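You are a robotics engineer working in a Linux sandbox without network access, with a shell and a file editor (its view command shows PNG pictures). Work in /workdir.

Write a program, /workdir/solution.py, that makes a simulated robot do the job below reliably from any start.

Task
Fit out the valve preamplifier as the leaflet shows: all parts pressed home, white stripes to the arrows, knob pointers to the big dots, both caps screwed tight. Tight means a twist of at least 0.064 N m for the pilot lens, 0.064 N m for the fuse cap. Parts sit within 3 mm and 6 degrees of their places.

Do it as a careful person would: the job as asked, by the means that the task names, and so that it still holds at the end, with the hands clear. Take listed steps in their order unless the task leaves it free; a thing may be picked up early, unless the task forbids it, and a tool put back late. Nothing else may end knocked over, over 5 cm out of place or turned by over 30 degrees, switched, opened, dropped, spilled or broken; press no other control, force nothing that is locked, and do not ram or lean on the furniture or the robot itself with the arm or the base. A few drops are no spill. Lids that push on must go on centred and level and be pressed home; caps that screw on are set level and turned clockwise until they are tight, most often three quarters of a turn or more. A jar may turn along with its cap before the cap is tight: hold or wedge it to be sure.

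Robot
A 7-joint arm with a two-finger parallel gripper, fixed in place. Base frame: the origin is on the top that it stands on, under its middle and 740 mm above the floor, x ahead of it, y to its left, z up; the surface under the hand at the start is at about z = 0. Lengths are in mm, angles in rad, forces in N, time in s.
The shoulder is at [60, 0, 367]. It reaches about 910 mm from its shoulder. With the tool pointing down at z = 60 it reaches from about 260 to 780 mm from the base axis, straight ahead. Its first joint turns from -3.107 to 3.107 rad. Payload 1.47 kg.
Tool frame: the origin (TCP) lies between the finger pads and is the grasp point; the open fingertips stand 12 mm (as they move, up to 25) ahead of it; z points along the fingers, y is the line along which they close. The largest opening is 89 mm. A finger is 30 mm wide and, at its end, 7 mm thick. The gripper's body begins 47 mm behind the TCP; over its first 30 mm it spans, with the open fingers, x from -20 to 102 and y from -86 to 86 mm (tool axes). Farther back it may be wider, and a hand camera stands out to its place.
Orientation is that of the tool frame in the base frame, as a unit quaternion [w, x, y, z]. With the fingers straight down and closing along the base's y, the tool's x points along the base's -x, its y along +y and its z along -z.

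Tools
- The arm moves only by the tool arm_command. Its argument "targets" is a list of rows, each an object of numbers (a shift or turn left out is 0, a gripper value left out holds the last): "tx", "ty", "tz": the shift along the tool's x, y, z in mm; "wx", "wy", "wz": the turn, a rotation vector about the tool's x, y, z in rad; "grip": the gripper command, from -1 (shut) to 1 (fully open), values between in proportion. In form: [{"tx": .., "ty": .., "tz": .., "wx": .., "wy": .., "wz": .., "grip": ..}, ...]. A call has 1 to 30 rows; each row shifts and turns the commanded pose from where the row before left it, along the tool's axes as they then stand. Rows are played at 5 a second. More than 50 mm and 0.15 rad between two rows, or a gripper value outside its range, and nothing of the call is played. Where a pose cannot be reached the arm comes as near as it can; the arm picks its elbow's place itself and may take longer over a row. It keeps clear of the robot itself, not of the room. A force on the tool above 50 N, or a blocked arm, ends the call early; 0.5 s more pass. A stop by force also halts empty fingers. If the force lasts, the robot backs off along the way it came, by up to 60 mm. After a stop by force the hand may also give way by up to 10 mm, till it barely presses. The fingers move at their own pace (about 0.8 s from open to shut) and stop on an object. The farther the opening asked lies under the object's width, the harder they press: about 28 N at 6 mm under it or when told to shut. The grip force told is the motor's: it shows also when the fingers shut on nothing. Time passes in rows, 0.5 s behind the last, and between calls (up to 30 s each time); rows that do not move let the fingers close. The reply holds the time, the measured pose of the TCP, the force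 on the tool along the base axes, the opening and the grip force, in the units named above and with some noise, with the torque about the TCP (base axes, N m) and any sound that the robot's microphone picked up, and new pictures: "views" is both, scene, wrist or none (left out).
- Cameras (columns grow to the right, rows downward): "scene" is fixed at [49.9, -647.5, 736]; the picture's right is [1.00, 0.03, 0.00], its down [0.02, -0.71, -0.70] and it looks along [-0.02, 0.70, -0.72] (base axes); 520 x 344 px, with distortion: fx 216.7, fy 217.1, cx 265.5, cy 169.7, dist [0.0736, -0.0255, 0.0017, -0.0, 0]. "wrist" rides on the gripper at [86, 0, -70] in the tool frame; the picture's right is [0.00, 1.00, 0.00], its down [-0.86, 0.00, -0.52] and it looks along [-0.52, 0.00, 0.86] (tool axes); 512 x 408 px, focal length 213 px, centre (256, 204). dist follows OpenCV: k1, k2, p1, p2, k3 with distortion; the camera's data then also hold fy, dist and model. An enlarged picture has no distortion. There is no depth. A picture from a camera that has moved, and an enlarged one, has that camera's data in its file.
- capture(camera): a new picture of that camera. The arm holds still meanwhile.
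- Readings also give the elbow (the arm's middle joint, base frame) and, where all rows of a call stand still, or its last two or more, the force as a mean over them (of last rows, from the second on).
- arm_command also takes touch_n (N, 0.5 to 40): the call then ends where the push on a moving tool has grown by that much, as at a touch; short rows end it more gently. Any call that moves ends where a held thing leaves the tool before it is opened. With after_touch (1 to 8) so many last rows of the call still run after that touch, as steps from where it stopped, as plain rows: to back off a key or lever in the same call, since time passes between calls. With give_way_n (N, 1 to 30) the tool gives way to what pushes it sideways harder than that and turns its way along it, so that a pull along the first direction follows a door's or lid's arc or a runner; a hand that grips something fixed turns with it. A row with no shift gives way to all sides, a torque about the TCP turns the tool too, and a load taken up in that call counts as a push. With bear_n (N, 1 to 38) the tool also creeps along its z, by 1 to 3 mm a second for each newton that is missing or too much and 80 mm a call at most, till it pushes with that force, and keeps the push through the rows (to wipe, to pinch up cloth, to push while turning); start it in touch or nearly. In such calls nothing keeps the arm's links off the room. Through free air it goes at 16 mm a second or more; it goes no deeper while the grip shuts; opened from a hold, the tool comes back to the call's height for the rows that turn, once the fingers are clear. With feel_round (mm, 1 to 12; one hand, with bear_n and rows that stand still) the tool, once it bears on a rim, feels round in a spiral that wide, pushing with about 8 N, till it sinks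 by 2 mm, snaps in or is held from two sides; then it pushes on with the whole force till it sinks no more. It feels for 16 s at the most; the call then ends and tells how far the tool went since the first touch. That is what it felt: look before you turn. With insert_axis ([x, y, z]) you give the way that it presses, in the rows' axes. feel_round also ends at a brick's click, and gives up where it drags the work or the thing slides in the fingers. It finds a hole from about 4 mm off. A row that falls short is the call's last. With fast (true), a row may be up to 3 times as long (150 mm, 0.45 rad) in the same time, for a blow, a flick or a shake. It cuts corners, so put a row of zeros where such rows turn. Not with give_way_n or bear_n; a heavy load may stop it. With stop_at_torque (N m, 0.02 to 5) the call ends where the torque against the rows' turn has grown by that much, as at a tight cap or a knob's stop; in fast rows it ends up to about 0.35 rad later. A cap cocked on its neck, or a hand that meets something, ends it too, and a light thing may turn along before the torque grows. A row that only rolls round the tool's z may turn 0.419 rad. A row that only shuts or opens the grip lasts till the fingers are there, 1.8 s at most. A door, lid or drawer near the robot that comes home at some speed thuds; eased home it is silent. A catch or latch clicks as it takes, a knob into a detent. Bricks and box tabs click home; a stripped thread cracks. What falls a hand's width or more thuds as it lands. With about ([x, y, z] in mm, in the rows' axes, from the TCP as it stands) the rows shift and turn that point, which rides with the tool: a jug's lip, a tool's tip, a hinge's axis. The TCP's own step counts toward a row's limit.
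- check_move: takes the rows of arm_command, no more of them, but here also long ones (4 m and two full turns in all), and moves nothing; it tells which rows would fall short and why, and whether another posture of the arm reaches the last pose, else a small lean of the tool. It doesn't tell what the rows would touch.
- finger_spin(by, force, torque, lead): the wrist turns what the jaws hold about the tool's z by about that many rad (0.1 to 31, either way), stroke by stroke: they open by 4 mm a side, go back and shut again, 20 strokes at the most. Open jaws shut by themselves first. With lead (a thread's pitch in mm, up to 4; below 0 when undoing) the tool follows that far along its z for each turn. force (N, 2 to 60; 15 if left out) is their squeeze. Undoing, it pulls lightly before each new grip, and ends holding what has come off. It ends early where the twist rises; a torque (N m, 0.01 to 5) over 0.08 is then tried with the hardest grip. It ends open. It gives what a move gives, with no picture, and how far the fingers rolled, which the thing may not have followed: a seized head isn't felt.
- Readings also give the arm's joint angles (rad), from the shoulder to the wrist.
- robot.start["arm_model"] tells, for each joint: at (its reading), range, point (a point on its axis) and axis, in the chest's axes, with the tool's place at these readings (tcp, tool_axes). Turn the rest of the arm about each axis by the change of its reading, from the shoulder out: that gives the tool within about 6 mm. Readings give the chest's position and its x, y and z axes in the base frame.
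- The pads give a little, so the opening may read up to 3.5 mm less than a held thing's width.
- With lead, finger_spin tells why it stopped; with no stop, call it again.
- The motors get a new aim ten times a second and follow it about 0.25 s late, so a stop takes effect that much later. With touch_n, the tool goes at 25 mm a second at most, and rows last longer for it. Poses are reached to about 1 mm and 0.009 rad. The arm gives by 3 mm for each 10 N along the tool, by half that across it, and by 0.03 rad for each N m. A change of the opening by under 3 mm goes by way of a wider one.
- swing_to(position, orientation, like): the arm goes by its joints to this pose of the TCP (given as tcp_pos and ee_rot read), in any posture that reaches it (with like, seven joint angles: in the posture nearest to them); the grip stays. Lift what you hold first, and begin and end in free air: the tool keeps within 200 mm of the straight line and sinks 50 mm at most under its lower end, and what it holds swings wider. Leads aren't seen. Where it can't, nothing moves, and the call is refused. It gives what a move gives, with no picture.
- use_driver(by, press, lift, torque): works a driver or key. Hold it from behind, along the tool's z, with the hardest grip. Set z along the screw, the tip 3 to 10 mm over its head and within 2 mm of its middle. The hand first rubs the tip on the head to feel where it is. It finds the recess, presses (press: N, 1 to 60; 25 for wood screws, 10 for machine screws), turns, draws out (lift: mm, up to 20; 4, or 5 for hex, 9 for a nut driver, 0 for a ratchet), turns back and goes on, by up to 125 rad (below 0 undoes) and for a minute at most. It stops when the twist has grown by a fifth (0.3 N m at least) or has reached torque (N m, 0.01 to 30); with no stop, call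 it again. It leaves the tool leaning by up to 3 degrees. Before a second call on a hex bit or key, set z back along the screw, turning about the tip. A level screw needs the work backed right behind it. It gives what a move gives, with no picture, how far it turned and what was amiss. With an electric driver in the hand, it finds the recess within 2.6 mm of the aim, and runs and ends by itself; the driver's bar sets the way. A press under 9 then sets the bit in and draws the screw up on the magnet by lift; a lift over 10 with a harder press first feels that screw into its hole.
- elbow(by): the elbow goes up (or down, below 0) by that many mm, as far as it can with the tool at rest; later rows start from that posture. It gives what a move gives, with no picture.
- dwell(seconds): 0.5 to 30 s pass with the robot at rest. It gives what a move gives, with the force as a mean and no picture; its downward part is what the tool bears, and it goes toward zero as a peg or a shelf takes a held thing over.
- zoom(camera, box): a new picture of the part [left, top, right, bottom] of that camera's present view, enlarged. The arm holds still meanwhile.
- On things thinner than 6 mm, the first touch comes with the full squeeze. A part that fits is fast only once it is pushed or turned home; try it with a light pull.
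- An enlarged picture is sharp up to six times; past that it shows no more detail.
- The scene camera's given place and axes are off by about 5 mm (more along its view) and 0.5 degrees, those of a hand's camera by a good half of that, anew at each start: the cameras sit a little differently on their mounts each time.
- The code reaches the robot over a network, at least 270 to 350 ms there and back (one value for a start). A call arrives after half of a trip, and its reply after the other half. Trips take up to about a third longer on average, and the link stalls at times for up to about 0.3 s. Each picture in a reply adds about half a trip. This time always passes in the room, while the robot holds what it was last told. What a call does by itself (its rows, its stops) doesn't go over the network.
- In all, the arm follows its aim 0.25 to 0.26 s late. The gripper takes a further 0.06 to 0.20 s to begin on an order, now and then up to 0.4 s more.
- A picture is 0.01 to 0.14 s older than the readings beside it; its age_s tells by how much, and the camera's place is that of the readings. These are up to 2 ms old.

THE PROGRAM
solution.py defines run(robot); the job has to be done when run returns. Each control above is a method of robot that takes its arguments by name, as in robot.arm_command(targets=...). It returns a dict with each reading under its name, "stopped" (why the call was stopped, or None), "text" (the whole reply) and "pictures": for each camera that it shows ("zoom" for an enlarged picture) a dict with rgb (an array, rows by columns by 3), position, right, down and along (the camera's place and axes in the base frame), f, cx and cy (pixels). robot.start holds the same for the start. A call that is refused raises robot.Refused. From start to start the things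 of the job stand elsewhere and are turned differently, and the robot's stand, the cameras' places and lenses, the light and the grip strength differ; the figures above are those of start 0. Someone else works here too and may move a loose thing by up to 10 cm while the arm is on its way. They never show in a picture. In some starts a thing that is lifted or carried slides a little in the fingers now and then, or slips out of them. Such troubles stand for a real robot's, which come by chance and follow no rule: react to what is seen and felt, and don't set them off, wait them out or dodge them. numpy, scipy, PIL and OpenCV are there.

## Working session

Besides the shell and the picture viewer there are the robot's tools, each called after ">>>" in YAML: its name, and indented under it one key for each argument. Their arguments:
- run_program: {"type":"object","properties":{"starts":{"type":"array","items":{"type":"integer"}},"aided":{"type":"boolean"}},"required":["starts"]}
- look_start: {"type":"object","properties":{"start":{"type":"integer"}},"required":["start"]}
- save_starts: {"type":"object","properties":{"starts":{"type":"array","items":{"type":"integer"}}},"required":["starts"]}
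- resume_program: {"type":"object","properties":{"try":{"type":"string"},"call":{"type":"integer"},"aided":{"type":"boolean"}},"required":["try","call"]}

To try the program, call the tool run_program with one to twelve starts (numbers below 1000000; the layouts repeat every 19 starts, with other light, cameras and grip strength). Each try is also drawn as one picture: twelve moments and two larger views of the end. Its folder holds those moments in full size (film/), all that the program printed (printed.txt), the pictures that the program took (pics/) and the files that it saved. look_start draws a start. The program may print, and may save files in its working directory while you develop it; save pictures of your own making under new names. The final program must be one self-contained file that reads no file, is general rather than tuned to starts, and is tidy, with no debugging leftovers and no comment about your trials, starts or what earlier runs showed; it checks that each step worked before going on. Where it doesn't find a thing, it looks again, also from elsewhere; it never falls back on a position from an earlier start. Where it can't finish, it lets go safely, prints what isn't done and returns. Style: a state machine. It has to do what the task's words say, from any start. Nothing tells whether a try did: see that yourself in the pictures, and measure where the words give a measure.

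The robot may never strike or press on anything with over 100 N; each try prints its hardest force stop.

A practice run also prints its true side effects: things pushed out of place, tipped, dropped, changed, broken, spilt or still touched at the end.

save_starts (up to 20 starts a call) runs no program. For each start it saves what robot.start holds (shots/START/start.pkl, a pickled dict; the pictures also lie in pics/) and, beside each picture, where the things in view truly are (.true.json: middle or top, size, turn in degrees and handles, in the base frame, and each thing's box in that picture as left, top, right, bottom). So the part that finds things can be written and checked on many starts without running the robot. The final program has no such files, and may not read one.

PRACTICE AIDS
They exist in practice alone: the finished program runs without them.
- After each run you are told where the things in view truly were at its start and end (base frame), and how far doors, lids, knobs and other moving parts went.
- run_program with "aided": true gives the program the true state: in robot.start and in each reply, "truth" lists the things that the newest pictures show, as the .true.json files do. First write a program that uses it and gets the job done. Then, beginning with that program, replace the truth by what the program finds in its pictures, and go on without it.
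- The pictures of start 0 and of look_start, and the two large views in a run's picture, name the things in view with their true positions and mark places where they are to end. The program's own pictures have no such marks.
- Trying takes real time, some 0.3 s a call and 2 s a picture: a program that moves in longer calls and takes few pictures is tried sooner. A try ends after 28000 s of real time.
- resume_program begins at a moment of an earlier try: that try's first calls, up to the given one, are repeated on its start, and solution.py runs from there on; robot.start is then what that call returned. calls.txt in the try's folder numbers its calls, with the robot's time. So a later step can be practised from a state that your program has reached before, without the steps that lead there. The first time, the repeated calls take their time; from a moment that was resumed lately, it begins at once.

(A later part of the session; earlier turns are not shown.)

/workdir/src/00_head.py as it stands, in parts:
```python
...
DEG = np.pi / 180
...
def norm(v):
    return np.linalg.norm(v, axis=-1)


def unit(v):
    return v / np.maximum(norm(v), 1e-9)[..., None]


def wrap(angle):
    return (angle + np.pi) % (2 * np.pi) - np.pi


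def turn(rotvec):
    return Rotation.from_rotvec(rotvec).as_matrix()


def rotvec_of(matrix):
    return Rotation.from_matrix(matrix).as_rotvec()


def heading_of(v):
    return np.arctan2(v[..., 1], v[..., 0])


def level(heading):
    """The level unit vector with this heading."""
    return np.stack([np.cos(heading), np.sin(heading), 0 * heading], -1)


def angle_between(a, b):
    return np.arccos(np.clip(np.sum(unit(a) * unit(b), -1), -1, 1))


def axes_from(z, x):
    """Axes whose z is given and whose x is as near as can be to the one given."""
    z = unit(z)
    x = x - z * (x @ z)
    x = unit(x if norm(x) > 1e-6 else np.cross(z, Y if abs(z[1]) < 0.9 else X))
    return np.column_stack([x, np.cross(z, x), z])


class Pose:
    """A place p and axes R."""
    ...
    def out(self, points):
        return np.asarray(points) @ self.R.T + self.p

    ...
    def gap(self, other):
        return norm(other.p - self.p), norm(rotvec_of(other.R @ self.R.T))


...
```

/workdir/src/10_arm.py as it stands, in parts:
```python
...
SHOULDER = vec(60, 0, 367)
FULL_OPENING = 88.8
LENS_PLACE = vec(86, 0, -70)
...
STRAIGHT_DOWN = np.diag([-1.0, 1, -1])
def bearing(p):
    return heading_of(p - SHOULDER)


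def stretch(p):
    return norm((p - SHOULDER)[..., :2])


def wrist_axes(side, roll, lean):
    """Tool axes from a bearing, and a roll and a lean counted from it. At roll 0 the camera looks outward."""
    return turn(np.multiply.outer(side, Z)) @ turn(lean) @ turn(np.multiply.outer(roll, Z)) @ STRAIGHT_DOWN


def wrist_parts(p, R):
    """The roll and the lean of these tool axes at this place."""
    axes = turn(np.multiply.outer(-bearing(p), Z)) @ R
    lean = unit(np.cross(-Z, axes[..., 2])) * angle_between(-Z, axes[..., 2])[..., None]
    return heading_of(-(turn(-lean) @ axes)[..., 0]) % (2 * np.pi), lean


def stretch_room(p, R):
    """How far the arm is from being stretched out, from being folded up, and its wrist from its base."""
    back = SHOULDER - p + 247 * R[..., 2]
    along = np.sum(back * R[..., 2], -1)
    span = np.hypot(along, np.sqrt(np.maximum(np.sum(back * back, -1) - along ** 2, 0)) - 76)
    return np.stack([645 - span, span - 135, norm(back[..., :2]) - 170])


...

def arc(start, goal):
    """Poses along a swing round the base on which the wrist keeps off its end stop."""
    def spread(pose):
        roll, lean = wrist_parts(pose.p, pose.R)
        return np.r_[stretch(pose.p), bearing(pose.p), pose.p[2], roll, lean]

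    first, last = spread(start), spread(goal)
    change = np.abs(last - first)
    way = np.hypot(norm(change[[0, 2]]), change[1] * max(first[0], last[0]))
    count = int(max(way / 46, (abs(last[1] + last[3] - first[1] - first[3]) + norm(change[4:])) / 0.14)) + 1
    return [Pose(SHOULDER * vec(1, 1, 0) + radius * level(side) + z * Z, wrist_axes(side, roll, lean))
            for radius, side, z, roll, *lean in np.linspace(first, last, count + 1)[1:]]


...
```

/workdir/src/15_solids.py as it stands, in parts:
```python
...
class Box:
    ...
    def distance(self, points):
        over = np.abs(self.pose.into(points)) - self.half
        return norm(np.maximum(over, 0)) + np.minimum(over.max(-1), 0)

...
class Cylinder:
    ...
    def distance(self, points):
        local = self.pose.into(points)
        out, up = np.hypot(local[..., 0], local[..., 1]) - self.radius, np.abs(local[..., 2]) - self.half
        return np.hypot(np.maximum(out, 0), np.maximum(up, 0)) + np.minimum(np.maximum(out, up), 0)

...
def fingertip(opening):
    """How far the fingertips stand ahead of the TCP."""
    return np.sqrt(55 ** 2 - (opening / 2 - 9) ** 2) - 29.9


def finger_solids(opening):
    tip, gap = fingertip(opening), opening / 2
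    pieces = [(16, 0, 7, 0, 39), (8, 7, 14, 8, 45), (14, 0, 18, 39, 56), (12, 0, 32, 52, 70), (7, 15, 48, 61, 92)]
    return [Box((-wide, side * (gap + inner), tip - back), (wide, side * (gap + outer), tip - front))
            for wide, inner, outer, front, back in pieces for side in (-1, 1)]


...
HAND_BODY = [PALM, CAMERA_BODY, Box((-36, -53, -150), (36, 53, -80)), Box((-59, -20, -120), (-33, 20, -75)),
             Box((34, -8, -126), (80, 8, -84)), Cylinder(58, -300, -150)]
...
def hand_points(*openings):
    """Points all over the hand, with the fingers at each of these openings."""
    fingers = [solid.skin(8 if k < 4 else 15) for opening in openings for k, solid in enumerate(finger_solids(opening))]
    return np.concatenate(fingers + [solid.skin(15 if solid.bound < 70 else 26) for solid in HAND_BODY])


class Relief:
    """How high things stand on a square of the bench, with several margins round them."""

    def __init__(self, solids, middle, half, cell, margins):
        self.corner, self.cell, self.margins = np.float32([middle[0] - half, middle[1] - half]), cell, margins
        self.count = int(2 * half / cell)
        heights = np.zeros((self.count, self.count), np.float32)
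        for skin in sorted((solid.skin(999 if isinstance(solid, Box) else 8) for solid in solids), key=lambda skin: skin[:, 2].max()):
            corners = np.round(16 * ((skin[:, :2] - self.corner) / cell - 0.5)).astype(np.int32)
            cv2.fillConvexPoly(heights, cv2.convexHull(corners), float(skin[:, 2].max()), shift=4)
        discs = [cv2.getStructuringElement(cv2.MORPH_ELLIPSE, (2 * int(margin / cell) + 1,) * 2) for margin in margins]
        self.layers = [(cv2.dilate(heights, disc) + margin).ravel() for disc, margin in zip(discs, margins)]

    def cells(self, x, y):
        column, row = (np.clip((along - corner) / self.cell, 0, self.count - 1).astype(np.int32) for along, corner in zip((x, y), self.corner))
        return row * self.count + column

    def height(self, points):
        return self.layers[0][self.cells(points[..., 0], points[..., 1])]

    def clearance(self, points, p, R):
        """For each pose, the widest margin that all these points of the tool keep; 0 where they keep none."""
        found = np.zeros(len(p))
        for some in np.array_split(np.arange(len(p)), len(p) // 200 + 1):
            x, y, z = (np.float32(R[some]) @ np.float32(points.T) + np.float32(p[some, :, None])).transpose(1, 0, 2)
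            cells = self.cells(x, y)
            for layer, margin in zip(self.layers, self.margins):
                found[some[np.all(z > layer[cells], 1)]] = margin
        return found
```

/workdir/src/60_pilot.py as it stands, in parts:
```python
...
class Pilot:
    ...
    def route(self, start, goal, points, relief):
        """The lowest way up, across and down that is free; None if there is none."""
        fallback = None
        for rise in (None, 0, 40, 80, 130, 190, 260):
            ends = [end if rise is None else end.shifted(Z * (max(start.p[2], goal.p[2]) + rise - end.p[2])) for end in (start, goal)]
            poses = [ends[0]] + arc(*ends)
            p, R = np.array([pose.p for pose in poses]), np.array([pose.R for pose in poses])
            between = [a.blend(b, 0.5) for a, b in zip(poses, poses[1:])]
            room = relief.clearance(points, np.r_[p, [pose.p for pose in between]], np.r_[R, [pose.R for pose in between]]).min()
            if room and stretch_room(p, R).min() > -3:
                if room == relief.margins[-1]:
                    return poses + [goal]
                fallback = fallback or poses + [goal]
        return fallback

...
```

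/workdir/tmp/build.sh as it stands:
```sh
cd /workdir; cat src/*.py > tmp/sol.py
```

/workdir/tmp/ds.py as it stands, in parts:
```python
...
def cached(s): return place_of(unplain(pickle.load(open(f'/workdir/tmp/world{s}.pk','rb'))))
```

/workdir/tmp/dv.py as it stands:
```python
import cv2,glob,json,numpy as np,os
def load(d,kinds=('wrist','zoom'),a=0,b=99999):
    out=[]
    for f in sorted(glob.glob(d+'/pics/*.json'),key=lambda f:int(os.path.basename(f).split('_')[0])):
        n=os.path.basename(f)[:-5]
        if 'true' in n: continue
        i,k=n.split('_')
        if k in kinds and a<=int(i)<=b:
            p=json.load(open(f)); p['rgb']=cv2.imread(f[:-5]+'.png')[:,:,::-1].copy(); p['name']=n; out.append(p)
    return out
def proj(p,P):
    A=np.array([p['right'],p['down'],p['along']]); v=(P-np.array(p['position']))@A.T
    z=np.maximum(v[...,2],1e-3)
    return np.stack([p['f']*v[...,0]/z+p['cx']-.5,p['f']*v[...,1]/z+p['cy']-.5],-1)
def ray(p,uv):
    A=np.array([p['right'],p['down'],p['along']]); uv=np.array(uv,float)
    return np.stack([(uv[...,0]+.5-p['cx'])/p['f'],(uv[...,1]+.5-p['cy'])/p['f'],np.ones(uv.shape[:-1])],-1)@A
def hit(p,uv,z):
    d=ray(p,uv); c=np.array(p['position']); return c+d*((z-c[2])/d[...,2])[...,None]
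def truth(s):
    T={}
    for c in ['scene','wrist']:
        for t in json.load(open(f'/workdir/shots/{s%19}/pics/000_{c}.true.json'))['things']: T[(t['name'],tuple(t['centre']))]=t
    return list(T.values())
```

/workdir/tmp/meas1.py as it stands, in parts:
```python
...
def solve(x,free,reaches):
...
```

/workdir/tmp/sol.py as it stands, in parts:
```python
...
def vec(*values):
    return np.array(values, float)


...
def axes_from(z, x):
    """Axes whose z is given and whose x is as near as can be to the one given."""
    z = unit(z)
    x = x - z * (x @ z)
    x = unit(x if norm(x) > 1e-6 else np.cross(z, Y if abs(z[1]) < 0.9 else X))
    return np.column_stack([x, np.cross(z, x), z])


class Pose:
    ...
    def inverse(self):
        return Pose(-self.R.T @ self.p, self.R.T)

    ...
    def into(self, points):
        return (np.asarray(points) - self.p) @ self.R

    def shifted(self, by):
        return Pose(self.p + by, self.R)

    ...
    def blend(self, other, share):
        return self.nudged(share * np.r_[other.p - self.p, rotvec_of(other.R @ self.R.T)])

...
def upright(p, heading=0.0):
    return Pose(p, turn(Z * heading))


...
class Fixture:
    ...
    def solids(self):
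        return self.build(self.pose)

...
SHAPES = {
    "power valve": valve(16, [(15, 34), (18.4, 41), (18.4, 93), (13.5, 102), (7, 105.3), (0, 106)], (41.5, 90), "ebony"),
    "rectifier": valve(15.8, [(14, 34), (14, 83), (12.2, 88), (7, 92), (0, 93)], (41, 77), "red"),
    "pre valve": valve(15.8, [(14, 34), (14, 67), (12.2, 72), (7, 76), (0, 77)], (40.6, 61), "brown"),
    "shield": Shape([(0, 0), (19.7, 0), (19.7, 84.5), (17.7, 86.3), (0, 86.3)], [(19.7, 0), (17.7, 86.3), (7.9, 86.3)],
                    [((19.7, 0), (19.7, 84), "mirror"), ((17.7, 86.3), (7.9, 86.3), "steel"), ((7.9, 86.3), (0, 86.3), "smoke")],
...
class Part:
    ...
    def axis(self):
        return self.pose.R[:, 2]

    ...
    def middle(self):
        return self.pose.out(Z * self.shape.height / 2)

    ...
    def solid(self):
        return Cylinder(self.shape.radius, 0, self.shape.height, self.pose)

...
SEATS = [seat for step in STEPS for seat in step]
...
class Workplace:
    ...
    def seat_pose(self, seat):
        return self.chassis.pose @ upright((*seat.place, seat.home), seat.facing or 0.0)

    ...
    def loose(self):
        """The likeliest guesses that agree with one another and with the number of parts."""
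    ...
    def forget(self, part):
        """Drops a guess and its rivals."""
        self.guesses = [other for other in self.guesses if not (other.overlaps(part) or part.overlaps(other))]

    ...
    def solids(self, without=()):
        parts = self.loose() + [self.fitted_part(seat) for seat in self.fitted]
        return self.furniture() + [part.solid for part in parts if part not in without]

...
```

```bash
cd /workdir && export OMP_NUM_THREADS=1 OPENBLAS_NUM_THREADS=1 && python3 - <<'E'
import re
s=open('src/10_arm.py').read()
a=s.index('def stretch_room'); b=s.index('def arc(')
s=s[:a]+'''def joint_room(p, R):
    """The room left to stretch the arm, to fold it, from its base, to bend the wrist and to roll it; 1 is ample."""
    tool = R[..., 2]
    flange = p - 247 * tool - SHOULDER
    forearm = outward = level(heading_of(flange))
    for _ in range(2):
        offset = unit(square_to(tool, forearm))
        wrist = flange - 76 * offset
        span = norm(wrist)
        drop = np.arccos(np.clip((span ** 2 + FOREARM ** 2 - UPPER_ARM ** 2) / (2 * span * FOREARM), -1, 1))
        pitch = np.arcsin(wrist[..., 2] / span) - drop - 12.7 * DEG
        forearm = np.cos(pitch)[..., None] * level(heading_of(wrist)) + np.sin(pitch)[..., None] * Z
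    bend = dot(forearm, unit(square_to(tool, outward)))
    roll = angle_between(square_to(tool, forearm), -R[..., 0])
    return np.stack([(UPPER_ARM + FOREARM - 3 - span) / 50, (span - 135) / 50, (norm(flange[..., :2]) - 170) / 50,
                     (bend - 0.25) / 0.3, (roll - 0.35) / 0.6])


def strain(p, R):
    """How awkward these poses are for the arm: from 0, to infinite where it cannot take them."""
    roll, lean = wrist_parts(p, R)
    room = np.r_[joint_room(p, R), [(np.pi - np.abs(roll - np.pi) - 0.35) / 0.6, (1.25 - norm(lean)) / 0.9]]
    return np.where(room.min(0) > 0, np.sum((1 - np.minimum(room, 1)) ** 2, 0), np.inf)


'''+s[b:]
s=s.replace("FULL_OPENING = 88.8","UPPER_ARM, FOREARM = 297.7, 351.2\nFULL_OPENING = 88.8")
open('src/10_arm.py','w').write(s)
s=open('src/00_head.py').read()
s=s.replace('''def wrap(angle)''','''def dot(a, b):
    return np.sum(a * b, -1)


def square_to(way, v):
    """What is left of v without its part along this unit vector."""
    return v - way * dot(v, way)[..., None]


def wrap(angle)''').replace("np.clip(np.sum(unit(a) * unit(b), -1), -1, 1)","np.clip(dot(unit(a), unit(b)), -1, 1)").replace("x = x - z * (x @ z)","x = square_to(z, x)")
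open('src/00_head.py','w').write(s)
s=open('src/60_pilot.py').read()
s=s.replace("stretch_room(p, R).min() > -3","joint_room(p, R).min() > -0.1")
open('src/60_pilot.py','w').write(s)
E
sh tmp/build.sh; cat > tmp/kin.py <<'E'
from ds import *
M=pickle.load(open('/workdir/shots/0/start.pkl','rb'))['arm_model']
AT,PT,AX,RG=(np.array(M[k]) for k in ('at','point','axis','range')); PT=PT+Z*367; AX=unit(AX)
def fk(q):
    T=Pose(); J=[]
    for k in range(7):
        J.append((T.out(PT[k]),T.R@AX[k])); R=turn(AX[k]*(q[k]-AT[k])); T=T@Pose(PT[k]-R@PT[k],R)
    return T@Pose(np.array(M['tcp'])+Z*367,np.diag([-1.,1,-1])),J
def step(q,goal,n=8):
    for _ in range(n):
        T,J=fk(q); e=np.r_[(goal.p-T.p)/300,rotvec_of(goal.R@T.R.T)]
        A=np.array([np.r_[np.cross(a,T.p-p)/300,a] for p,a in J]).T
        q=np.clip(q+A.T@np.linalg.solve(A@A.T+1e-4*np.eye(6),e),RG[:,0],RG[:,1])
    return q,fk(q)[0].gap(goal)
if __name__=='__main__':
    r=np.random.default_rng(0); n=0
    while n<25:
        q=np.array([r.uniform(-1,1),r.uniform(-.5,1.7),0,r.uniform(0,3.1),r.uniform(-1.5,1.5),r.uniform(-.3,2.5),r.uniform(-3,3)]); T,J=fk(q)
        if not(0<T.p[2]<300 and T.R[2,2]<-.4): continue
        n+=1; m=joint_room(T.p,T.R); sp=norm(J[4][0]-SHOULDER)
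        print(q[[1,3,4,5,6]],'r %.0f'%stretch(T.p),'span %.0f %.0f'%(sp,m[1]*50+135),'bend %.2f %.2f'%(np.sin(q[5]),m[3]*.3+.25),'roll %.2f %.2f %.2f'%(np.pi-abs(q[6]),m[4]*.6+.35,np.pi-abs(wrist_parts(T.p,T.R)[0]-np.pi)))
E
python3 tmp/kin.py
```

```text
[ 0.51  2.35 -0.01  1.18  1.71] r 212 span 367 367 bend 0.93 0.93 roll 1.43 1.43 1.44
[ 0.45  2.99  0.19  0.42 -1.55] r 41 span 183 182 bend 0.41 0.41 roll 1.59 1.61 1.94
[1.5  0.13 0.97 0.86 1.98] r 863 span 643 648 bend 0.76 0.69 roll 1.16 1.31 0.62
[-0.22  2.68 -1.32  0.77 -0.42] r 402 span 275 293 bend 0.69 0.51 roll 2.72 2.66 1.38
[-0.3   3.04  0.21 -0.28  1.64] r 381 span 168 303 bend -0.28 0.09 roll 1.51 1.28 1.36
[-0.35  2.69  0.4   1.09 -2.02] r 269 span 271 273 bend 0.89 0.86 roll 1.12 1.14 1.63
[ 0.2   2.2  -0.12  1.12  1.74] r 377 span 404 405 bend 0.90 0.90 roll 1.40 1.41 1.54
[ 1.51  0.2   1.    0.77 -1.05] r 870 span 646 650 bend 0.70 0.65 roll 2.09 2.03 2.72
[1.37 0.43 0.61 2.   2.89] r 586 span 649 649 bend 0.91 0.89 roll 0.25 0.24 0.06
[ 0.19  2.22  1.2   0.66 -1.57] r 538 span 401 415 bend 0.61 0.49 roll 1.58 1.64 2.70
[ 0.79  1.48 -0.73 -0.1  -2.89] r 791 span 558 645 bend -0.10 0.47 roll 0.25 0.43 0.43
[-0.08  3.02 -1.18  0.97 -0.63] r 212 span 174 198 bend 0.82 0.44 roll 2.51 2.48 0.65
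[-0.    2.41 -0.99  1.32  0.22] r 386 span 351 359 bend 0.97 0.78 roll 2.93 2.95 2.29
[ 0.77  1.64 -0.43  1.48  1.05] r 445 span 530 531 bend 1.00 0.92 roll 2.09 2.09 2.53
[ 0.35  1.93  0.28  0.65 -1.18] r 586 span 469 469 bend 0.61 0.60 roll 1.96 1.97 2.20
[ 0.85  1.89 -0.35  1.28  2.91] r 337 span 478 478 bend 0.96 0.86 roll 0.23 0.23 0.71
[ 0.75  1.95  1.19  0.18 -2.1 ] r 576 span 465 507 bend 0.18 0.23 roll 1.04 1.57 2.14
[ 0.44  1.93 -0.37  1.68 -1.61] r 341 span 469 470 bend 0.99 0.92 roll 1.53 1.52 1.12
[ 1.25  1.03 -0.76  1.73 -0.14] r 542 span 617 619 bend 0.99 0.82 roll 3.00 2.98 2.43
[ 1.22  0.84  0.2   1.51 -1.8 ] r 602 span 633 633 bend 1.00 0.99 roll 1.34 1.34 1.47
[ 0.22  2.28  1.04  0.6  -2.07] r 505 span 386 399 bend 0.57 0.47 roll 1.07 1.13 2.07
[-0.47  2.88 -0.78  0.46 -0.75] r 350 span 216 228 bend 0.44 0.41 roll 2.40 2.31 1.65
[ 0.53  3.08 -1.45  0.74 -0.99] r 110 span 158 128 bend 0.67 0.07 roll 2.15 2.29 1.13
[ 0.39  2.54  1.19  0.33 -2.8 ] r 358 span 314 343 bend 0.33 0.25 roll 0.34 0.52 1.51
[ 1.16  1.54  1.03 -0.29  1.  ] r 679 span 548 599 bend -0.29 0.17 roll 2.15 0.52 1.24
```

```bash
cd /workdir && export OMP_NUM_THREADS=1 OPENBLAS_NUM_THREADS=1 && python3 - <<'E'
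s=open('src/10_arm.py').read()
a=s.index('def joint_room'); b=s.index('def arc(')
s=s[:a]+'''def joint_room(p, R):
    """The room left to stretch the arm and to fold it, from its base, and to bend, roll and lean its wrist; 1 is ample."""
    tool, back = R[..., 2], -R[..., 0]
    flange = p - 247 * tool - SHOULDER
    forearm = outward = level(heading_of(flange))
    for _ in range(3):
        offset = unit(square_to(tool, forearm))
        wrist = flange - 76 * offset
        span = norm(wrist)
        drop = np.arccos(np.clip((span ** 2 + FOREARM ** 2 - UPPER_ARM ** 2) / (2 * span * FOREARM), -1, 1))
        pitch = np.arcsin(wrist[..., 2] / span) - drop - 12.7 * DEG
        forearm = np.cos(pitch)[..., None] * level(heading_of(wrist)) + np.sin(pitch)[..., None] * Z
    roll, lean = wrist_parts(p, R)
    roll = roll + wrap(np.arctan2(dot(np.cross(back, offset), tool), dot(back, offset)) - roll)
    return np.stack([(UPPER_ARM + FOREARM - 3 - span) / 50, (span - 135) / 50, (norm(flange[..., :2]) - 170) / 50,
                     (dot(forearm, unit(square_to(tool, outward))) - 0.25) / 0.3,
                     (np.pi - np.abs(roll - np.pi) - 0.35) / 0.6, (1.25 - norm(lean)) / 0.9])


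def strain(p, R):
    """How awkward these poses are for the arm: from 0, to infinite where it cannot take them."""
    room = joint_room(p, R)
    return np.where(room.min(0) > 0, np.sum((1 - np.minimum(room, 1)) ** 2, 0), np.inf)


'''+s[b:]
open('src/10_arm.py','w').write(s)
E
sh tmp/build.sh; python3 tmp/kin.py | head -12; cat > tmp/t23.py <<'E'
from ds import *
for z in (30,70,120,200,300):
    for lean in (-45,-20,0,15,30,45,60):
        r=np.arange(60,900,2.); p=SHOULDER*vec(1,1,0)+np.outer(r,X)+Z*z; R=np.tile(wrist_axes(0.,np.pi,-Y*lean*DEG),(len(r),1,1))
        ok=np.isfinite(strain(p,R)); print((lean,)+((int(r[ok].min()),int(r[ok].max())) if ok.any() else ()),end=' ')
    print(z)
E
python3 tmp/t23.py
```

```text
[ 0.51  2.35 -0.01  1.18  1.71] r 212 span 367 367 bend 0.93 0.93 roll 1.43 1.43 1.44
[ 0.45  2.99  0.19  0.42 -1.55] r 41 span 183 182 bend 0.41 0.41 roll 1.59 1.61 1.94
[1.5  0.13 0.97 0.86 1.98] r 863 span 643 645 bend 0.76 0.66 roll 1.16 1.31 0.62
[-0.22  2.68 -1.32  0.77 -0.42] r 402 span 275 271 bend 0.69 0.48 roll 2.72 2.66 1.38
[-0.3   3.04  0.21 -0.28  1.64] r 381 span 168 167 bend -0.28 -0.27 roll 1.51 1.28 1.36
[-0.35  2.69  0.4   1.09 -2.02] r 269 span 271 271 bend 0.89 0.86 roll 1.12 1.14 1.63
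[ 0.2   2.2  -0.12  1.12  1.74] r 377 span 404 405 bend 0.90 0.90 roll 1.40 1.41 1.54
[ 1.51  0.2   1.    0.77 -1.05] r 870 span 646 646 bend 0.70 0.60 roll 2.09 2.03 2.72
[1.37 0.43 0.61 2.   2.89] r 586 span 649 649 bend 0.91 0.89 roll 0.25 0.24 0.06
[ 0.19  2.22  1.2   0.66 -1.57] r 538 span 401 397 bend 0.61 0.44 roll 1.58 1.64 2.70
[ 0.79  1.48 -0.73 -0.1  -2.89] r 791 span 558 546 bend -0.10 -0.13 roll 0.25 0.43 0.43
[-0.08  3.02 -1.18  0.97 -0.63] r 212 span 174 172 bend 0.82 0.41 roll 2.51 2.48 0.65
(-45, 60, 514) (-20, 158, 628) (0, 436, 714) (15, 636, 772) (30, 782, 814) (45,) (60,) 30
(-45, 60, 520) (-20, 118, 630) (0, 378, 718) (15, 610, 778) (30, 774, 822) (45,) (60,) 70
(-45, 60, 524) (-20, 122, 632) (0, 212, 720) (15, 560, 782) (30, 758, 830) (45, 860, 860) (60,) 120
(-45, 60, 522) (-20, 88, 626) (0, 186, 716) (15, 262, 780) (30, 706, 834) (45, 856, 872) (60,) 200
(-45, 60, 504) (-20, 86, 602) (0, 172, 696) (15, 234, 764) (30, 294, 824) (45, 814, 872) (60,) 300/workdir/tmp/sol.py:155: RuntimeWarning: divide by zero encountered in divide
  drop = np.arccos(np.clip((span ** 2 + FOREARM ** 2 - UPPER_ARM ** 2) / (2 * span * FOREARM), -1, 1))
/workdir/tmp/sol.py:156: RuntimeWarning: invalid value encountered in divide
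  pitch = np.arcsin(wrist[..., 2] / span) - drop - 12.7 * DEG
```

```bash
cd /workdir && ls runs | tail -5; awk '/^def run/,0' runs/017_start8/solution.py; cat runs/017_start8/printed.txt | cut -c1-200 | head -50
```

```text
015_start46
015_start53
015_start55
016_start38
017_start8
def run(robot):
    arm=Arm(robot)
    def J(tag): print(tag,arm.reply['t'],np.round(arm.reply['joint angles'],2),np.round(arm.reply['elbow']),arm.reply['stopped'] or '', 'OOR' if 'out of reach' in arm.reply['text'] else '')
    def go(r,side,z,roll,lean,tag=''):
        g=Pose(SHOULDER*vec(1,1,0)+r*level(side*DEG)+z*Z,wrist_axes(side*DEG,roll*DEG,vec(lean[0],-lean[1],0)*DEG)); arm.follow(arc(arm.pose,g)); J(f'r{r} s{side} z{z} roll{roll} side/out{lean}')
    home=lambda: go(420,0,330,180,(0,0))
    home()
    for a in [(450,10,200,100,(45,0)),(450,10,200,180,(0,45)),(450,10,200,130,(30,35)),(700,20,200,180,(0,45)),(700,20,200,130,(30,35)),(650,20,200,90,(45,10)),(160,-80,200,180,(0,-25)),(250,-30,200,90,(40,0)),(300,0,200,220,(-30,35)),(500,0,200,180,(0,-45))]:
        go(*a); home()
    arm.call('elbow',by=200); J('elbow')
    go(300,0,200,140,(30,35)); go(300,0,200,220,(-30,35)); go(200,0,200,170,(0,-20)); go(200,-30,200,60,(20,0)); home()
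    arm.call('elbow',by=200); J('elbow')
    arm.call('swing_to',position=arm.reply['tcp_pos'],orientation=arm.reply['ee_rot'],like=[0,-0.2,0,1.8,0,1.2,0]); J('swing')
r420 s0 z330 roll180 side/out(0, 0) 5.4 [ 0.83 -0.24 -0.78  2.21 -0.18  1.11  0.15] [ 65. -52. 662.]  
r450 s10 z200 roll100 side/out(45, 0) 9.3 [ 0.61  0.47 -0.84  2.09  1.07  1.4   0.4 ] [217.  64. 610.]  
r420 s0 z330 roll180 side/out(0, 0) 13.2 [ 0.88 -0.24 -0.83  2.2  -0.2   1.12  0.16] [ 67. -57. 661.]  
r450 s10 z200 roll180 side/out(0, 45) 16.3 [-0.07  0.16  0.27  2.85  0.07 -0.64 -0.06] [157.   7. 645.]  
r420 s0 z330 roll180 side/out(0, 0) 18.9 [ 0.47 -0.2  -0.44  2.22 -0.09  1.1   0.08] [ 62. -25. 664.]  
r450 s10 z200 roll130 side/out(30, 35) 22.0 [ 0.75  0.06 -0.74  2.54  1.65  0.62 -0.74] [124.   9. 656.]  
r420 s0 z330 roll180 side/out(0, 0) 25.0 [ 0.47 -0.18 -0.45  2.21 -0.09  1.1   0.07] [ 62. -26. 665.]  
r700 s20 z200 roll180 side/out(0, 45) 28.8 [ 0.28  0.55  0.1   1.99  0.4  -0.13 -0.4 ] [248.  60. 592.] stopped in row 9: the force on the tool passed its limit at 65 N (the readings are from after th
r420 s0 z330 roll180 side/out(0, 0) 31.3 [ 0.47 -0.17 -0.44  2.19 -0.08  1.11  0.06] [ 68. -20. 665.]  
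r700 s20 z200 roll130 side/out(30, 35) 34.3 [ 0.34  0.55 -0.15  1.78  1.16  0.61 -0.23] [248.  62. 590.] stopped in row 10: the force on the tool passed its limit at 50 N (the readings are from after 
r420 s0 z330 roll180 side/out(0, 0) 37.1 [ 0.43 -0.18 -0.41  2.21 -0.08  1.09  0.06] [ 67. -18. 663.]  
r650 s20 z200 roll90 side/out(45, 10) 41.3 [ 0.28  0.77 -0.26  1.43  1.06  1.24  0.78] [294.  52. 543.] stopped in row 15: the force on the tool passed its limit at 50 N (the readings are from after t
r420 s0 z330 roll180 side/out(0, 0) 45.2 [ 0.42 -0.16 -0.4   2.2  -0.07  1.1   0.05] [ 66. -19. 664.]  
r160 s-80 z200 roll180 side/out(0, -25) 49.1 [-0.58 -0.77 -0.88  2.86 -0.48  1.35  0.46] [-114.   64.  605.]  
r420 s0 z330 roll180 side/out(0, 0) 53.8 [ 0.42 -0.17 -0.4   2.2  -0.08  1.11  0.06] [ 66. -20. 663.]  
r250 s-30 z200 roll90 side/out(40, 0) 59.6 [-0.14 -0.42 -0.92  2.82  0.37  0.94  0.86] [-34. -27. 649.]  
r420 s0 z330 roll180 side/out(0, 0) 64.5 [ 0.44 -0.18 -0.42  2.21 -0.08  1.09  0.07] [ 62. -23. 663.]  
r300 s0 z200 roll220 side/out(-30, 35) 67.6 [ 0.2  -0.5   0.12  3.05 -1.42  0.61  0.86] [-32. -15. 652.]  
r420 s0 z330 roll180 side/out(0, 0) 70.7 [ 0.44 -0.18 -0.41  2.21 -0.08  1.1   0.07] [ 59. -20. 666.]  
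r500 s0 z200 roll180 side/out(0, -45) 72.8 [ 0.18  0.99 -0.35  0.99  0.21  1.97 -0.13] [327.  32. 484.]  
r420 s0 z330 roll180 side/out(0, 0) 75.0 [ 0.49 -0.17 -0.46  2.2  -0.08  1.1   0.07] [ 69. -24. 661.]  
elbow 76.1 [ 0.49 -0.17 -0.46  2.19 -0.08  1.11  0.06] [ 69. -24. 663.]  OOR
r300 s0 z200 roll140 side/out(30, 35) 79.2 [ 0.51 -0.81 -1.06  3.16  0.52  0.13 -0.3 ] [ -88. -134.  589.]  
r300 s0 z200 roll220 side/out(-30, 35) 80.4 [ 0.51 -0.8  -1.05  3.16  0.52  0.13 -0.3 ] [ -87. -137.  589.]  OOR
r200 s0 z200 roll170 side/out(0, -20) 83.7 [ 0.08 -0.45 -0.08  2.83 -0.04  1.11  0.21] [-21. -11. 651.]  
r200 s-30 z200 roll60 side/out(20, 0) 89.0 [-0.7  -0.77 -0.18  3.07  0.24  0.96  1.64] [-75. 101. 612.]  
r420 s0 z330 roll180 side/out(0, 0) 94.4 [ 0.06 -0.16 -0.05  2.2  -0.01  1.1   0.01] [ 63.   0. 666.]  
elbow 95.6 [ 0.06 -0.16 -0.05  2.2  -0.01  1.1   0.01] [ 63.   0. 666.]  OOR
swing 96.8 [ 0.06 -0.16 -0.05  2.2  -0.01  1.1   0.01] [ 63.   0. 666.]  
```

```bash
cd /workdir && export OMP_NUM_THREADS=1 OPENBLAS_NUM_THREADS=1 && cat > tmp/t24.py <<'E'
from kin import *
def go(q,r,side,z,roll,lean,tag=''):
    g=Pose(SHOULDER*vec(1,1,0)+r*level(side*DEG)+z*Z,wrist_axes(side*DEG,roll*DEG,vec(lean[0],-lean[1],0)*DEG)); at=fk(q)[0]
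    for pose in arc(at,g):
        for k in (0.33,0.67,1): q,e=step(q,at.blend(pose,k),3)
        at=pose
    print(r,side,z,roll,lean,q,np.round(e,2),joint_room(g.p,g.R)); return q
q=np.array([ 0.83,-0.24,-0.78,2.21,-0.18,1.11,0.15])
home=lambda q: go(q,420,0,330,180,(0,0))
for a in [(450,10,200,100,(45,0)),(450,10,200,180,(0,45)),(450,10,200,130,(30,35)),(160,-80,200,180,(0,-25)),(250,-30,200,90,(40,0)),(300,0,200,220,(-30,35)),(500,0,200,180,(0,-45)),(300,0,200,140,(30,35))]:
    q=go(q,*a); q=home(q)
E
python3 tmp/t24.py; cat tmp/t20.log | cut -c1-12 | tr '\n' ' '
```

```text
450 10 200 100 (45, 0) [ 0.6   0.46 -0.83  2.09  1.06  1.39  0.4 ] [0. 0.] [4.45 5.77 6.25 1.72 3.71 0.52]
420 0 330 180 (0, 0) [ 0.85 -0.24 -0.8   2.21 -0.19  1.11  0.16] [0. 0.] [4.86 5.36 5.   2.13 4.65 1.39]
450 10 200 180 (0, 45) [-0.77  0.29  1.06  2.83  0.39 -0.68 -0.43] [0. 0.] [ 6.22  4.    2.11 -1.33 -0.58  0.52]
420 0 330 180 (0, 0) [ 0.82 -0.23 -0.77  2.21 -0.18  1.11  0.15] [0. 0.] [4.86 5.36 5.   2.13 4.65 1.39]
450 10 200 130 (30, 35) [ 1.62 -0.71 -1.6   2.67  0.65 -0.05 -0.13] [0. 0.] [ 6.81  3.4   3.31 -0.08  3.61  0.49]
420 0 330 180 (0, 0) [ 0.79 -0.23 -0.74  2.21 -0.17  1.11  0.14] [0. 0.] [4.86 5.36 5.   2.13 4.65 1.39]
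160 -80 200 180 (0, -25) [-0.44 -0.88 -1.02  2.85 -0.59  1.41  0.58] [0. 0.] [8.62 1.6  1.89 2.28 4.65 0.9 ]
420 0 330 180 (0, 0) [ 0.81 -0.23 -0.76  2.21 -0.17  1.11  0.14] [0. 0.] [4.86 5.36 5.   2.13 4.65 1.39]
250 -30 200 90 (40, 0) [ 0.02 -0.58 -1.12  2.84  0.15  0.9   1.05] [0. 0.] [8.09 2.13 2.52 1.76 3.6  0.61]
420 0 330 180 (0, 0) [ 0.81 -0.23 -0.76  2.21 -0.18  1.11  0.15] [0. 0.] [4.86 5.36 5.   2.13 4.65 1.39]
300 0 200 220 (-30, 35) [ 0.53 -0.5  -0.22  3.05 -1.51  0.77  0.88] [0. 0.] [9.66 0.55 0.63 0.46 3.28 0.49]
420 0 330 180 (0, 0) [ 0.8  -0.23 -0.75  2.21 -0.17  1.11  0.14] [0. 0.] [4.86 5.36 5.   2.13 4.65 1.39]
500 0 200 180 (0, -45) [ 0.29  1.07 -0.6   0.94  0.38  2.03 -0.23] [0. 0.] [ 0.44  9.78 10.09  2.23  4.65  0.52]
420 0 330 180 (0, 0) [ 0.88 -0.25 -0.82  2.21 -0.2   1.11  0.16] [0. 0.] [4.86 5.36 5.   2.13 4.65 1.39]
300 0 200 140 (30, 35) [ 0.51 -0.86 -1.34  3.16 -0.24  0.12  0.17] [11.81  0.02] [9.66 0.55 0.63 0.46 3.28 0.49]
420 0 330 180 (0, 0) [ 0.89 -0.25 -0.83  2.21 -0.2   1.11  0.17] [0. 0.] [4.86 5.36 5.   2.13 4.65 1.39]
19 19 21 40  20 19 12 35  21 19 12 37  22 19 13 34  23 19 12 29  
```

```bash
cd /workdir && export OMP_NUM_THREADS=1 OPENBLAS_NUM_THREADS=1 && python3 - <<'E'
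s=open('src/10_arm.py').read()
a=s.index('def joint_room'); b=s.index('def arc(')
s=s[:a]+'''def joint_room(p, R):
    """The room left to stretch the arm and to fold it, from its base, and to roll, lean and bend its wrist; 1 is ample."""
    tool, back = R[..., 2], -R[..., 0]
    flange = p - 247 * tool - SHOULDER
    offset = outward = unit(square_to(tool, level(heading_of(flange))))
    for _ in range(3):
        wrist = flange - 76 * offset
        span = norm(wrist) + 1e-6
        drop = np.arccos(np.clip((span ** 2 + FOREARM ** 2 - UPPER_ARM ** 2) / (2 * span * FOREARM), -1, 1))
        pitch = np.arcsin(wrist[..., 2] / span) - drop - 12.7 * DEG
        forearm = np.cos(pitch)[..., None] * level(heading_of(wrist)) + np.sin(pitch)[..., None] * Z
        bend = dot(forearm, outward)
        offset = unit(square_to(tool, forearm) + outward * np.maximum(0.5 - bend, 0)[..., None])
    roll, lean = wrist_parts(p, R)
    roll = roll + wrap(np.arctan2(dot(np.cross(back, offset), tool), dot(back, offset)) - roll)
    folded = 135 + 500 * np.clip(0.25 - bend, 0, 0.35)
    return np.stack([(UPPER_ARM + FOREARM - 3 - span) / 50, (span - folded) / 50, (norm(flange[..., :2]) - 170) / 50,
                     (np.pi - np.abs(roll - np.pi) - 0.35) / 0.6, (1.25 - norm(lean)) / 0.9, np.maximum(bend + 0.6, 0.3)])


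def strain(p, R):
    """How awkward these poses are for the arm: from 0, to infinite where it cannot take them."""
    room = joint_room(p, R)
    return np.where(room.min(0) > 0, np.sum((1 - np.minimum(room, 1)) ** 2, 0), np.inf)


'''+s[b:]
open('src/10_arm.py','w').write(s)

s=open('src/15_solids.py').read()
s=s.replace('''    """How high things stand on a square of the bench, with several margins round them."""

    def __init__(self, solids, middle, half, cell, margins):''','''    """How high things stand on a square of the bench, with several margins round them and up to headroom above."""

    def __init__(self, solids, middle, half, cell, margins, headroom=np.inf):''').replace("(cv2.dilate(heights, disc) + margin).ravel()","(cv2.dilate(heights, disc) + min(margin, headroom)).ravel()")
s=s.replace('''    def shifted(self, by):
        return Pose''','''    def shifted(self, by):
        return Pose''')
open('src/15_solids.py','w').write(s)
E
cat > src/50_grips.py <<'E'


# ------------------------------------------------------------ choosing a grip

SIDES = np.arange(36) * 10 * DEG
MARGINS, MARGIN_COSTS = (2, 4, 8, 14), (1.0, 0.35, 0.1, 0.0)
RELEASE_GAP = 3.5


@dataclass
class Grips:
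    """Ways to hold a part: the tool's places p and axes R in the part's frame, and how poor each hold is."""
    p: np.ndarray
    R: np.ndarray
    cost: np.ndarray

    def some(self, which):
        return Grips(self.p[which], self.R[which], self.cost[which])

    def around(self, pose, sides):
        """The tool's places and axes for each grip from each of these sides of a part."""
        axes = pose.R @ turn(np.outer(sides, Z))
        return pose.p + np.einsum("sij,gj->gsi", axes, self.p), axes @ self.R[:, None]


def contact_length(shape, tool):
    """Over how many mm the pads lie on the part's waist; their rims count less."""
    radius, low, high = shape.waist
    x, _, z = tool.into(np.outer(np.arange(low + 0.5, high), Z)).T
    depth = fingertip(2 * radius) - z
    return np.sum(np.clip(np.min([16 - np.abs(x), depth, 39 - depth], 0) / 5, 0, 1))


@lru_cache(None)
def grips_of(kind):
    shape = SHAPES[kind]
    radius, low, high = shape.waist
    skin, heights, found = shape.skin(), np.linspace(low, high, min(int((high - low) / 2), 6) + 1), {}
    for slant, height, depth in product(np.arange(-135, 136, 15) * DEG, heights, (-10, -6, -3, 0, 3, 6, 10, 15)):
        axes = turn(Y * slant) @ STRAIGHT_DOWN
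        tool = Pose(Z * height - axes[:, 2] * (fingertip(2 * radius) - depth), axes)
        contact, points = contact_length(shape, tool), tool.into(skin)
        wide = points[np.abs(points[:, 1]) > radius + 0.5]
        if contact > 3 and min(solid.distance(points).min() for solid in HAND_BODY) > 4 and \
                all(np.all(solid.distance(wide) > 2) for solid in finger_solids(2 * radius)):
            cost = 3 * max(1 - contact / min(26, high - low), 0) ** 2 + 0.5 * abs(slant)
            found[slant, *np.round(tool.p / 2)] = tool.p, tool.R, cost
    return Grips(*map(np.array, zip(*found.values())))


def way_out(R):
    """The steepest way along which the open pads slide off what is between them."""
    return unit(square_to(R[..., 1], Z))


def pose_costs(p, R, relief, openings):
    """How awkward and how cramped these tool poses are, with their ways out; infinite where they cannot be taken."""
    costs = strain(p, R)
    for points, out in ((hand_points(*openings)[::9], 0), (hand_points(*openings), 0), (hand_points(*openings), 30)):
        open_ = np.isfinite(costs)
        room = relief.clearance(points, p[open_] + out * way_out(R[open_]), R[open_])
        costs[open_] += np.where(room > 0, np.interp(room, MARGINS, MARGIN_COSTS) / 3, np.inf)
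    return costs


def sides_of(pose):
    """Angles round a part, of which one points straight up if it lies."""
    return SIDES + heading_of(pose.R[2])


@dataclass
class Target:
    """Where a part is to be put: its pose at the end, and how much higher its foot first meets something."""
    pose: Pose
    depth: float = 0.0
    seat: Seat = None
    cost: float = 0.0

    @property
    def keyed(self):
        return self.seat is not None and self.seat.facing is not None

    @property
    def screwed(self):
        return self.seat is not None and self.seat.screwed


@dataclass
class Plan:
    """The tool's poses for taking a part and for putting it down, and the opening with which it comes."""
    take: Pose
    put: Pose
    opening: float
    target: Target
    cost: float


class Planner:
    """Chooses how to hold a part, and where to put it down if it cannot go to its seat in one move."""

    def __init__(self, place, part, without=()):
        self.place, self.part, self.grips = place, part, grips_of(part.kind)
        self.solids = place.solids([part, *without])
        self.width = 2 * part.shape.waist[0]

    def costs(self, grips, pose, sides, gap):
        relief = Relief(self.solids, pose.p, 380, 1.0, MARGINS, 1.5)
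        return pose_costs(*grips.around(pose, sides), relief, (round(self.width), round(self.width + 2 * gap)))

    def put_costs(self, grips, target, sides):
        costs = self.costs(grips, target.pose, sides, RELEASE_GAP)
        if target.screwed:
            spun = np.concatenate([turn(Z * side) @ STRAIGHT_DOWN[None] for side in SIDES])
            relief = Relief(self.solids, target.pose.p, 380, 1.0, MARGINS, 1.5)
            for k, (p, R) in enumerate(zip(grips.p, grips.R)):
                room = R[2, 2] < -0.997 and relief.clearance(hand_points(round(self.width + 9)), np.tile(target.pose.out(p - 4 * Z), (36, 1)), spun).min()
                costs[k] += np.interp(room, MARGINS, MARGIN_COSTS) if room else np.inf
        return costs + target.cost

    def plans(self, targets):
        """Plans for moving the part to one of these targets, the best first."""
        sides, gaps = sides_of(self.part.pose), (7.0, 3.5)
        takes = np.array([self.costs(self.grips, self.part.pose, sides, gap) + 0.4 * k for k, gap in enumerate(gaps)])
        narrow, takes = takes.argmin(0), takes.min(0) + self.grips.cost[:, None]
        best = np.argsort(takes.min(1))[:min(np.isfinite(takes.min(1)).sum(), 150)]
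        grips, takes, narrow, found = self.grips.some(best), takes[best], narrow[best], []
        for target in targets if len(best) else ():
            put_sides = sides if target.keyed else sides_of(target.pose)
            puts = self.put_costs(grips, target, put_sides)
            ends = np.tile(np.arange(36), (len(best), 1)) if target.keyed else np.repeat(puts.argmin(1)[:, None], 36, 1)
            costs = takes + np.take_along_axis(puts, ends, 1)
            for k, side in zip(*np.unravel_index(np.argsort(costs, None)[:min(np.isfinite(costs).sum(), 12)], costs.shape)):
                grip = Pose(grips.p[k], grips.R[k])
                found.append(Plan(self.part.pose @ upright(0 * Z, sides[side]) @ grip, target.pose @ upright(0 * Z, put_sides[ends[k, side]]) @ grip,
                                  self.width + 2 * gaps[narrow[k, side]], target, costs[k, side]))
        return sorted(found, key=lambda plan: plan.cost)

    def seat_target(self, seat):
        return Target(self.place.seat_pose(seat), seat.rim - seat.home, seat)

    def free_spots(self, count):
        """Places on the bare bench with much room round them, in easy reach and not far from the part."""
        chart = self.place.chart
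        points = chart.points[::3, ::3].reshape(-1, 3)
        inland = chart.at(ndimage.distance_transform_edt(self.place.bench) * chart.cell, points)
        points = points[(inland > 90) & (np.abs(stretch(points) - 480) < 170) & (np.abs(bearing(points)) < 2)]
        room = np.min([solid.distance(points + Z * 10) for solid in self.solids], 0)
        worth = np.minimum(room, 130) - 0.15 * np.abs(stretch(points) - 500) - 0.04 * norm(points - self.part.middle)
        spots = []
        for k in np.argsort(-worth):
            if len(spots) < count and room[k] > 45 and all(norm(points[k] - spot) > 90 for spot in spots):
                spots.append(points[k])
        return spots

    def standing_targets(self):
        """Free holes of the rack and free spots on the bench."""
        holes = self.place.holes(self.part.kind)
        holes = [hole for hole in holes if all(solid.distance(hole + Z * 35) > 22 for solid in self.solids)]
        holes = sorted(holes, key=lambda hole: abs(stretch(hole) - 520))[:5]
        return ([Target(upright(hole), 13.5, cost=1.2) for hole in holes]
                + [Target(upright(spot), cost=2.0 if self.part.shape.has_pins else 1.2) for spot in self.free_spots(2 if self.part.kind != "fuse" else 0)])

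    def lying_targets(self):
        """Ways to lay the part on the bench from which it can be stood up well."""
        shape = self.part.shape
        return [Target(Pose(spot + Z * shape.radius - axis * shape.height / 2, axes_from(axis, Z)), cost=4.0)
                for spot in self.free_spots(2) for axis in level(bearing(spot) + vec(-75, -45, 45, 75) * DEG)]
E
sh tmp/build.sh; python3 tmp/t23.py 2>/dev/null; cat > tmp/t25.py <<'E'
from ds import *
def desc(pl,part):
    if pl is None: return '-'
    g=part.pose.inverse()@pl.take; r,l=wrist_parts(pl.take.p,pl.take.R); r2,l2=wrist_parts(pl.put.p,pl.put.R)
    return '%.1f(sl%.0f c%.0f)'%(pl.cost,angle_between(g.R[:,2],-Z)/DEG*np.sign(g.R[2,0]),contact_length(part.shape,g))
def layout(s,verbose=True):
    w=cached(s); out=[]
    for seat in SEATS:
        t0=time.time(); res=[]
        for part in [p for p in w.loose() if p.kind==seat.kind]:
            if not part.stands and part.axis[2]<.9: part.pose=Pose(part.pose.p,axes_from(part.axis,Z))
            P=Planner(w,part); f=lambda T:(P.plans(T)+[None])[0]
            d=f([P.seat_target(seat)]); st=ly=None
            if d is None or d.cost>1.5: st=f(P.standing_targets())
            if d is None and st is None: ly=f(P.lying_targets())
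            res.append((min([x.cost for x in (d,st,ly) if x]+[99]),part,d,st,ly))
            if res[-1][0]<1.5: break
        if not res: print(s,seat.name,'NO PART'); w.fitted.append(seat); continue
        c,part,d,st,ly=min(res,key=lambda r:r[0])
        if verbose or c>2: print(s,seat.name,part.middle.round(),'r%.0f'%stretch(part.middle),'up' if part.stands else 'ly%.0f'%(wrap(heading_of(-part.axis)-bearing(part.middle))/DEG),desc(d,part),desc(st,part),desc(ly,part),'%.1fs'%(time.time()-t0))
        w.forget(part); w.fitted.append(seat)
if __name__=='__main__':
    for k in SHAPES: print(k,len(grips_of(k).p),end='; ')
    print()
    for s in sys.argv[2:]: layout(int(s),sys.argv[1]=='v')
E
python3 tmp/t25.py v 19
```

```text
(-45, 60, 514) (-20, 132, 628) (0, 316, 714) (15, 424, 772) (30, 456, 814) (45, 452, 836) (60, 388, 834) 30
(-45, 60, 520) (-20, 118, 630) (0, 280, 718) (15, 436, 778) (30, 476, 822) (45, 484, 848) (60, 450, 850) 70
(-45, 60, 524) (-20, 122, 632) (0, 212, 720) (15, 396, 782) (30, 492, 830) (45, 512, 860) (60, 498, 868) 120
(-45, 60, 522) (-20, 88, 626) (0, 186, 716) (15, 262, 780) (30, 490, 834) (45, 536, 872) (60, 542, 888) 200
(-45, 60, 504) (-20, 86, 602) (0, 172, 696) (15, 234, 764) (30, 294, 824) (45, 534, 872) (60, 562, 896) 300
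power valve 695; rectifier 495; pre valve 387; shield 683; input transformer 709; output transformer 709; black knob 62; red knob 62; bulb 262; fuse 598; lens 620; fuse cap 613; Traceback (most recent call last):
  File "/workdir/tmp/t25.py", line 25, in <module>
    for s in sys.argv[2:]: layout(int(s),sys.argv[1]=='v')
                           ~~~~~~^^^^^^^^^^^^^^^^^^^^^^^^^
  File "/workdir/tmp/t25.py", line 13, in layout
    d=f([P.seat_target(seat)]); st=ly=None
  File "/workdir/tmp/t25.py", line 12, in <lambda>
    P=Planner(w,part); f=lambda T:(P.plans(T)+[None])[0]
                                   ~~~~~~~^^^
  File "/workdir/tmp/sol.py", line 1326, in plans
    takes = np.array([self.costs(self.grips, self.part.pose, sides, gap) + 0.4 * k for k, gap in enumerate(gaps)])
                      ~~~~~~~~~~^^^^^^^^^^^^^^^^^^^^^^^^^^^^^^^^^^^^^^^^
  File "/workdir/tmp/sol.py", line 1311, in costs
    return pose_costs(*grips.around(pose, sides), relief, (round(self.width), round(self.width + 2 * gap)))
  File "/workdir/tmp/sol.py", line 1261, in pose_costs
    costs = strain(p, R)
  File "/workdir/tmp/sol.py", line 168, in strain
    room = joint_room(p, R)
  File "/workdir/tmp/sol.py", line 159, in joint_room
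    roll, lean = wrist_parts(p, R)
                 ~~~~~~~~~~~^^^^^^
  File "/workdir/tmp/sol.py", line 141, in wrist_parts
    axes = turn(np.multiply.outer(-bearing(p), Z)) @ R
           ~~~~^^^^^^^^^^^^^^^^^^^^^^^^^^^^^^^^^^^
  File "/workdir/tmp/sol.py", line 51, in turn
    return Rotation.from_rotvec(rotvec).as_matrix()
           ~~~~~~~~~~~~~~~~~~~~^^^^^^^^
  File "scipy/spatial/transform/_rotation.pyx", line 1280, in scipy.spatial.transform._rotation.Rotation.from_rotvec
ValueError: Expected `rot_vec` to have shape (3,) or (N, 3), got (695, 36, 3)
```

```bash
cd /workdir && export OMP_NUM_THREADS=1 OPENBLAS_NUM_THREADS=1 && python3 - <<'E'
s=open('src/00_head.py').read()
s=s.replace("return Rotation.from_rotvec(rotvec).as_matrix()","return Rotation.from_rotvec(np.reshape(rotvec, (-1, 3))).as_matrix().reshape(np.shape(rotvec) + (3,))")
open('src/00_head.py','w').write(s)
s=open('src/10_arm.py').read()
s=s.replace("np.clip(0.25 - bend, 0, 0.35)","np.clip(0.1 - bend, 0, 0.32)")
open('src/10_arm.py','w').write(s)
E
sh tmp/build.sh; python3 tmp/t23.py 2>/dev/null | head -2;python3 tmp/t25.py v 19
```

```text
(-45, 60, 514) (-20, 98, 628) (0, 278, 714) (15, 408, 772) (30, 438, 814) (45, 430, 836) (60, 384, 834) 30
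(-45, 60, 520) (-20, 118, 630) (0, 236, 718) (15, 398, 778) (30, 460, 822) (45, 466, 848) (60, 426, 850) 70
power valve 695; rectifier 495; pre valve 387; shield 683; input transformer 709; output transformer 709; black knob 62; red knob 62; bulb 262; fuse 598; lens 620; fuse cap 613; 
19 left power valve [796. 200.  17.] r763 ly-108 - - 5.5(sl90 c22) 4.0s
19 right power valve [855. 275.  18.] r841 ly67 - - 7.9(sl75 c6) 2.8s
19 rectifier [648.  70.  46.] r592 up 0.1(sl0 c28) - - 2.3s
19 left pre valve [712.  90.  38.] r659 up 1.9(sl-30 c12) 2.3(sl-30 c26) - 8.6s
19 middle pre valve [490. 318.  14.] r534 ly-59 - - 4.9(sl90 c24) 4.8s
19 right pre valve [800. 371.  14.] r828 ly-160 - - 8.0(sl135 c7) 1.9s
19 left shield [ 309. -283.   43.] r377 up 0.3(sl0 c29) - - 3.0s
19 middle shield [576. -30.  43.] r517 up 0.6(sl-15 c26) - - 1.3s
19 right shield [  66. -169.   43.] r169 up 0.7(sl-15 c26) - - 1.2s
19 input transformer [739. 425.  18.] r801 ly-174 - - 5.6(sl120 c21) 2.6s
19 output transformer [437. 375.  35.] r532 up 0.2(sl0 c27) - - 3.4s
19 gain knob [ 412. -120.   10.] r373 up 0.3(sl0 c13) - - 0.6s
19 bass knob [ 335. -218.   10.] r351 up 0.3(sl0 c13) - - 0.5s
19 treble knob [326. -30.  10.] r268 up 1.8(sl-30 c8) 1.6(sl-15 c11) - 1.4s
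19 level knob [ 421. -188.   10.] r407 up 0.8(sl-15 c11) - - 0.6s
19 bulb [440. -25.  14.] r381 up 0.9(sl-15 c4) - - 0.6s
19 fuse [184.  -1.  16.] r124 up 2.5(sl-30 c4) 2.3(sl-30 c9) - 1.2s
19 pilot lens [ 515. -100.   16.] r466 up - 1.9(sl-15 c15) - 2.6s
19 fuse cap [359. -79.  12.] r310 up 1.0(sl0 c18) - - 1.4s
```

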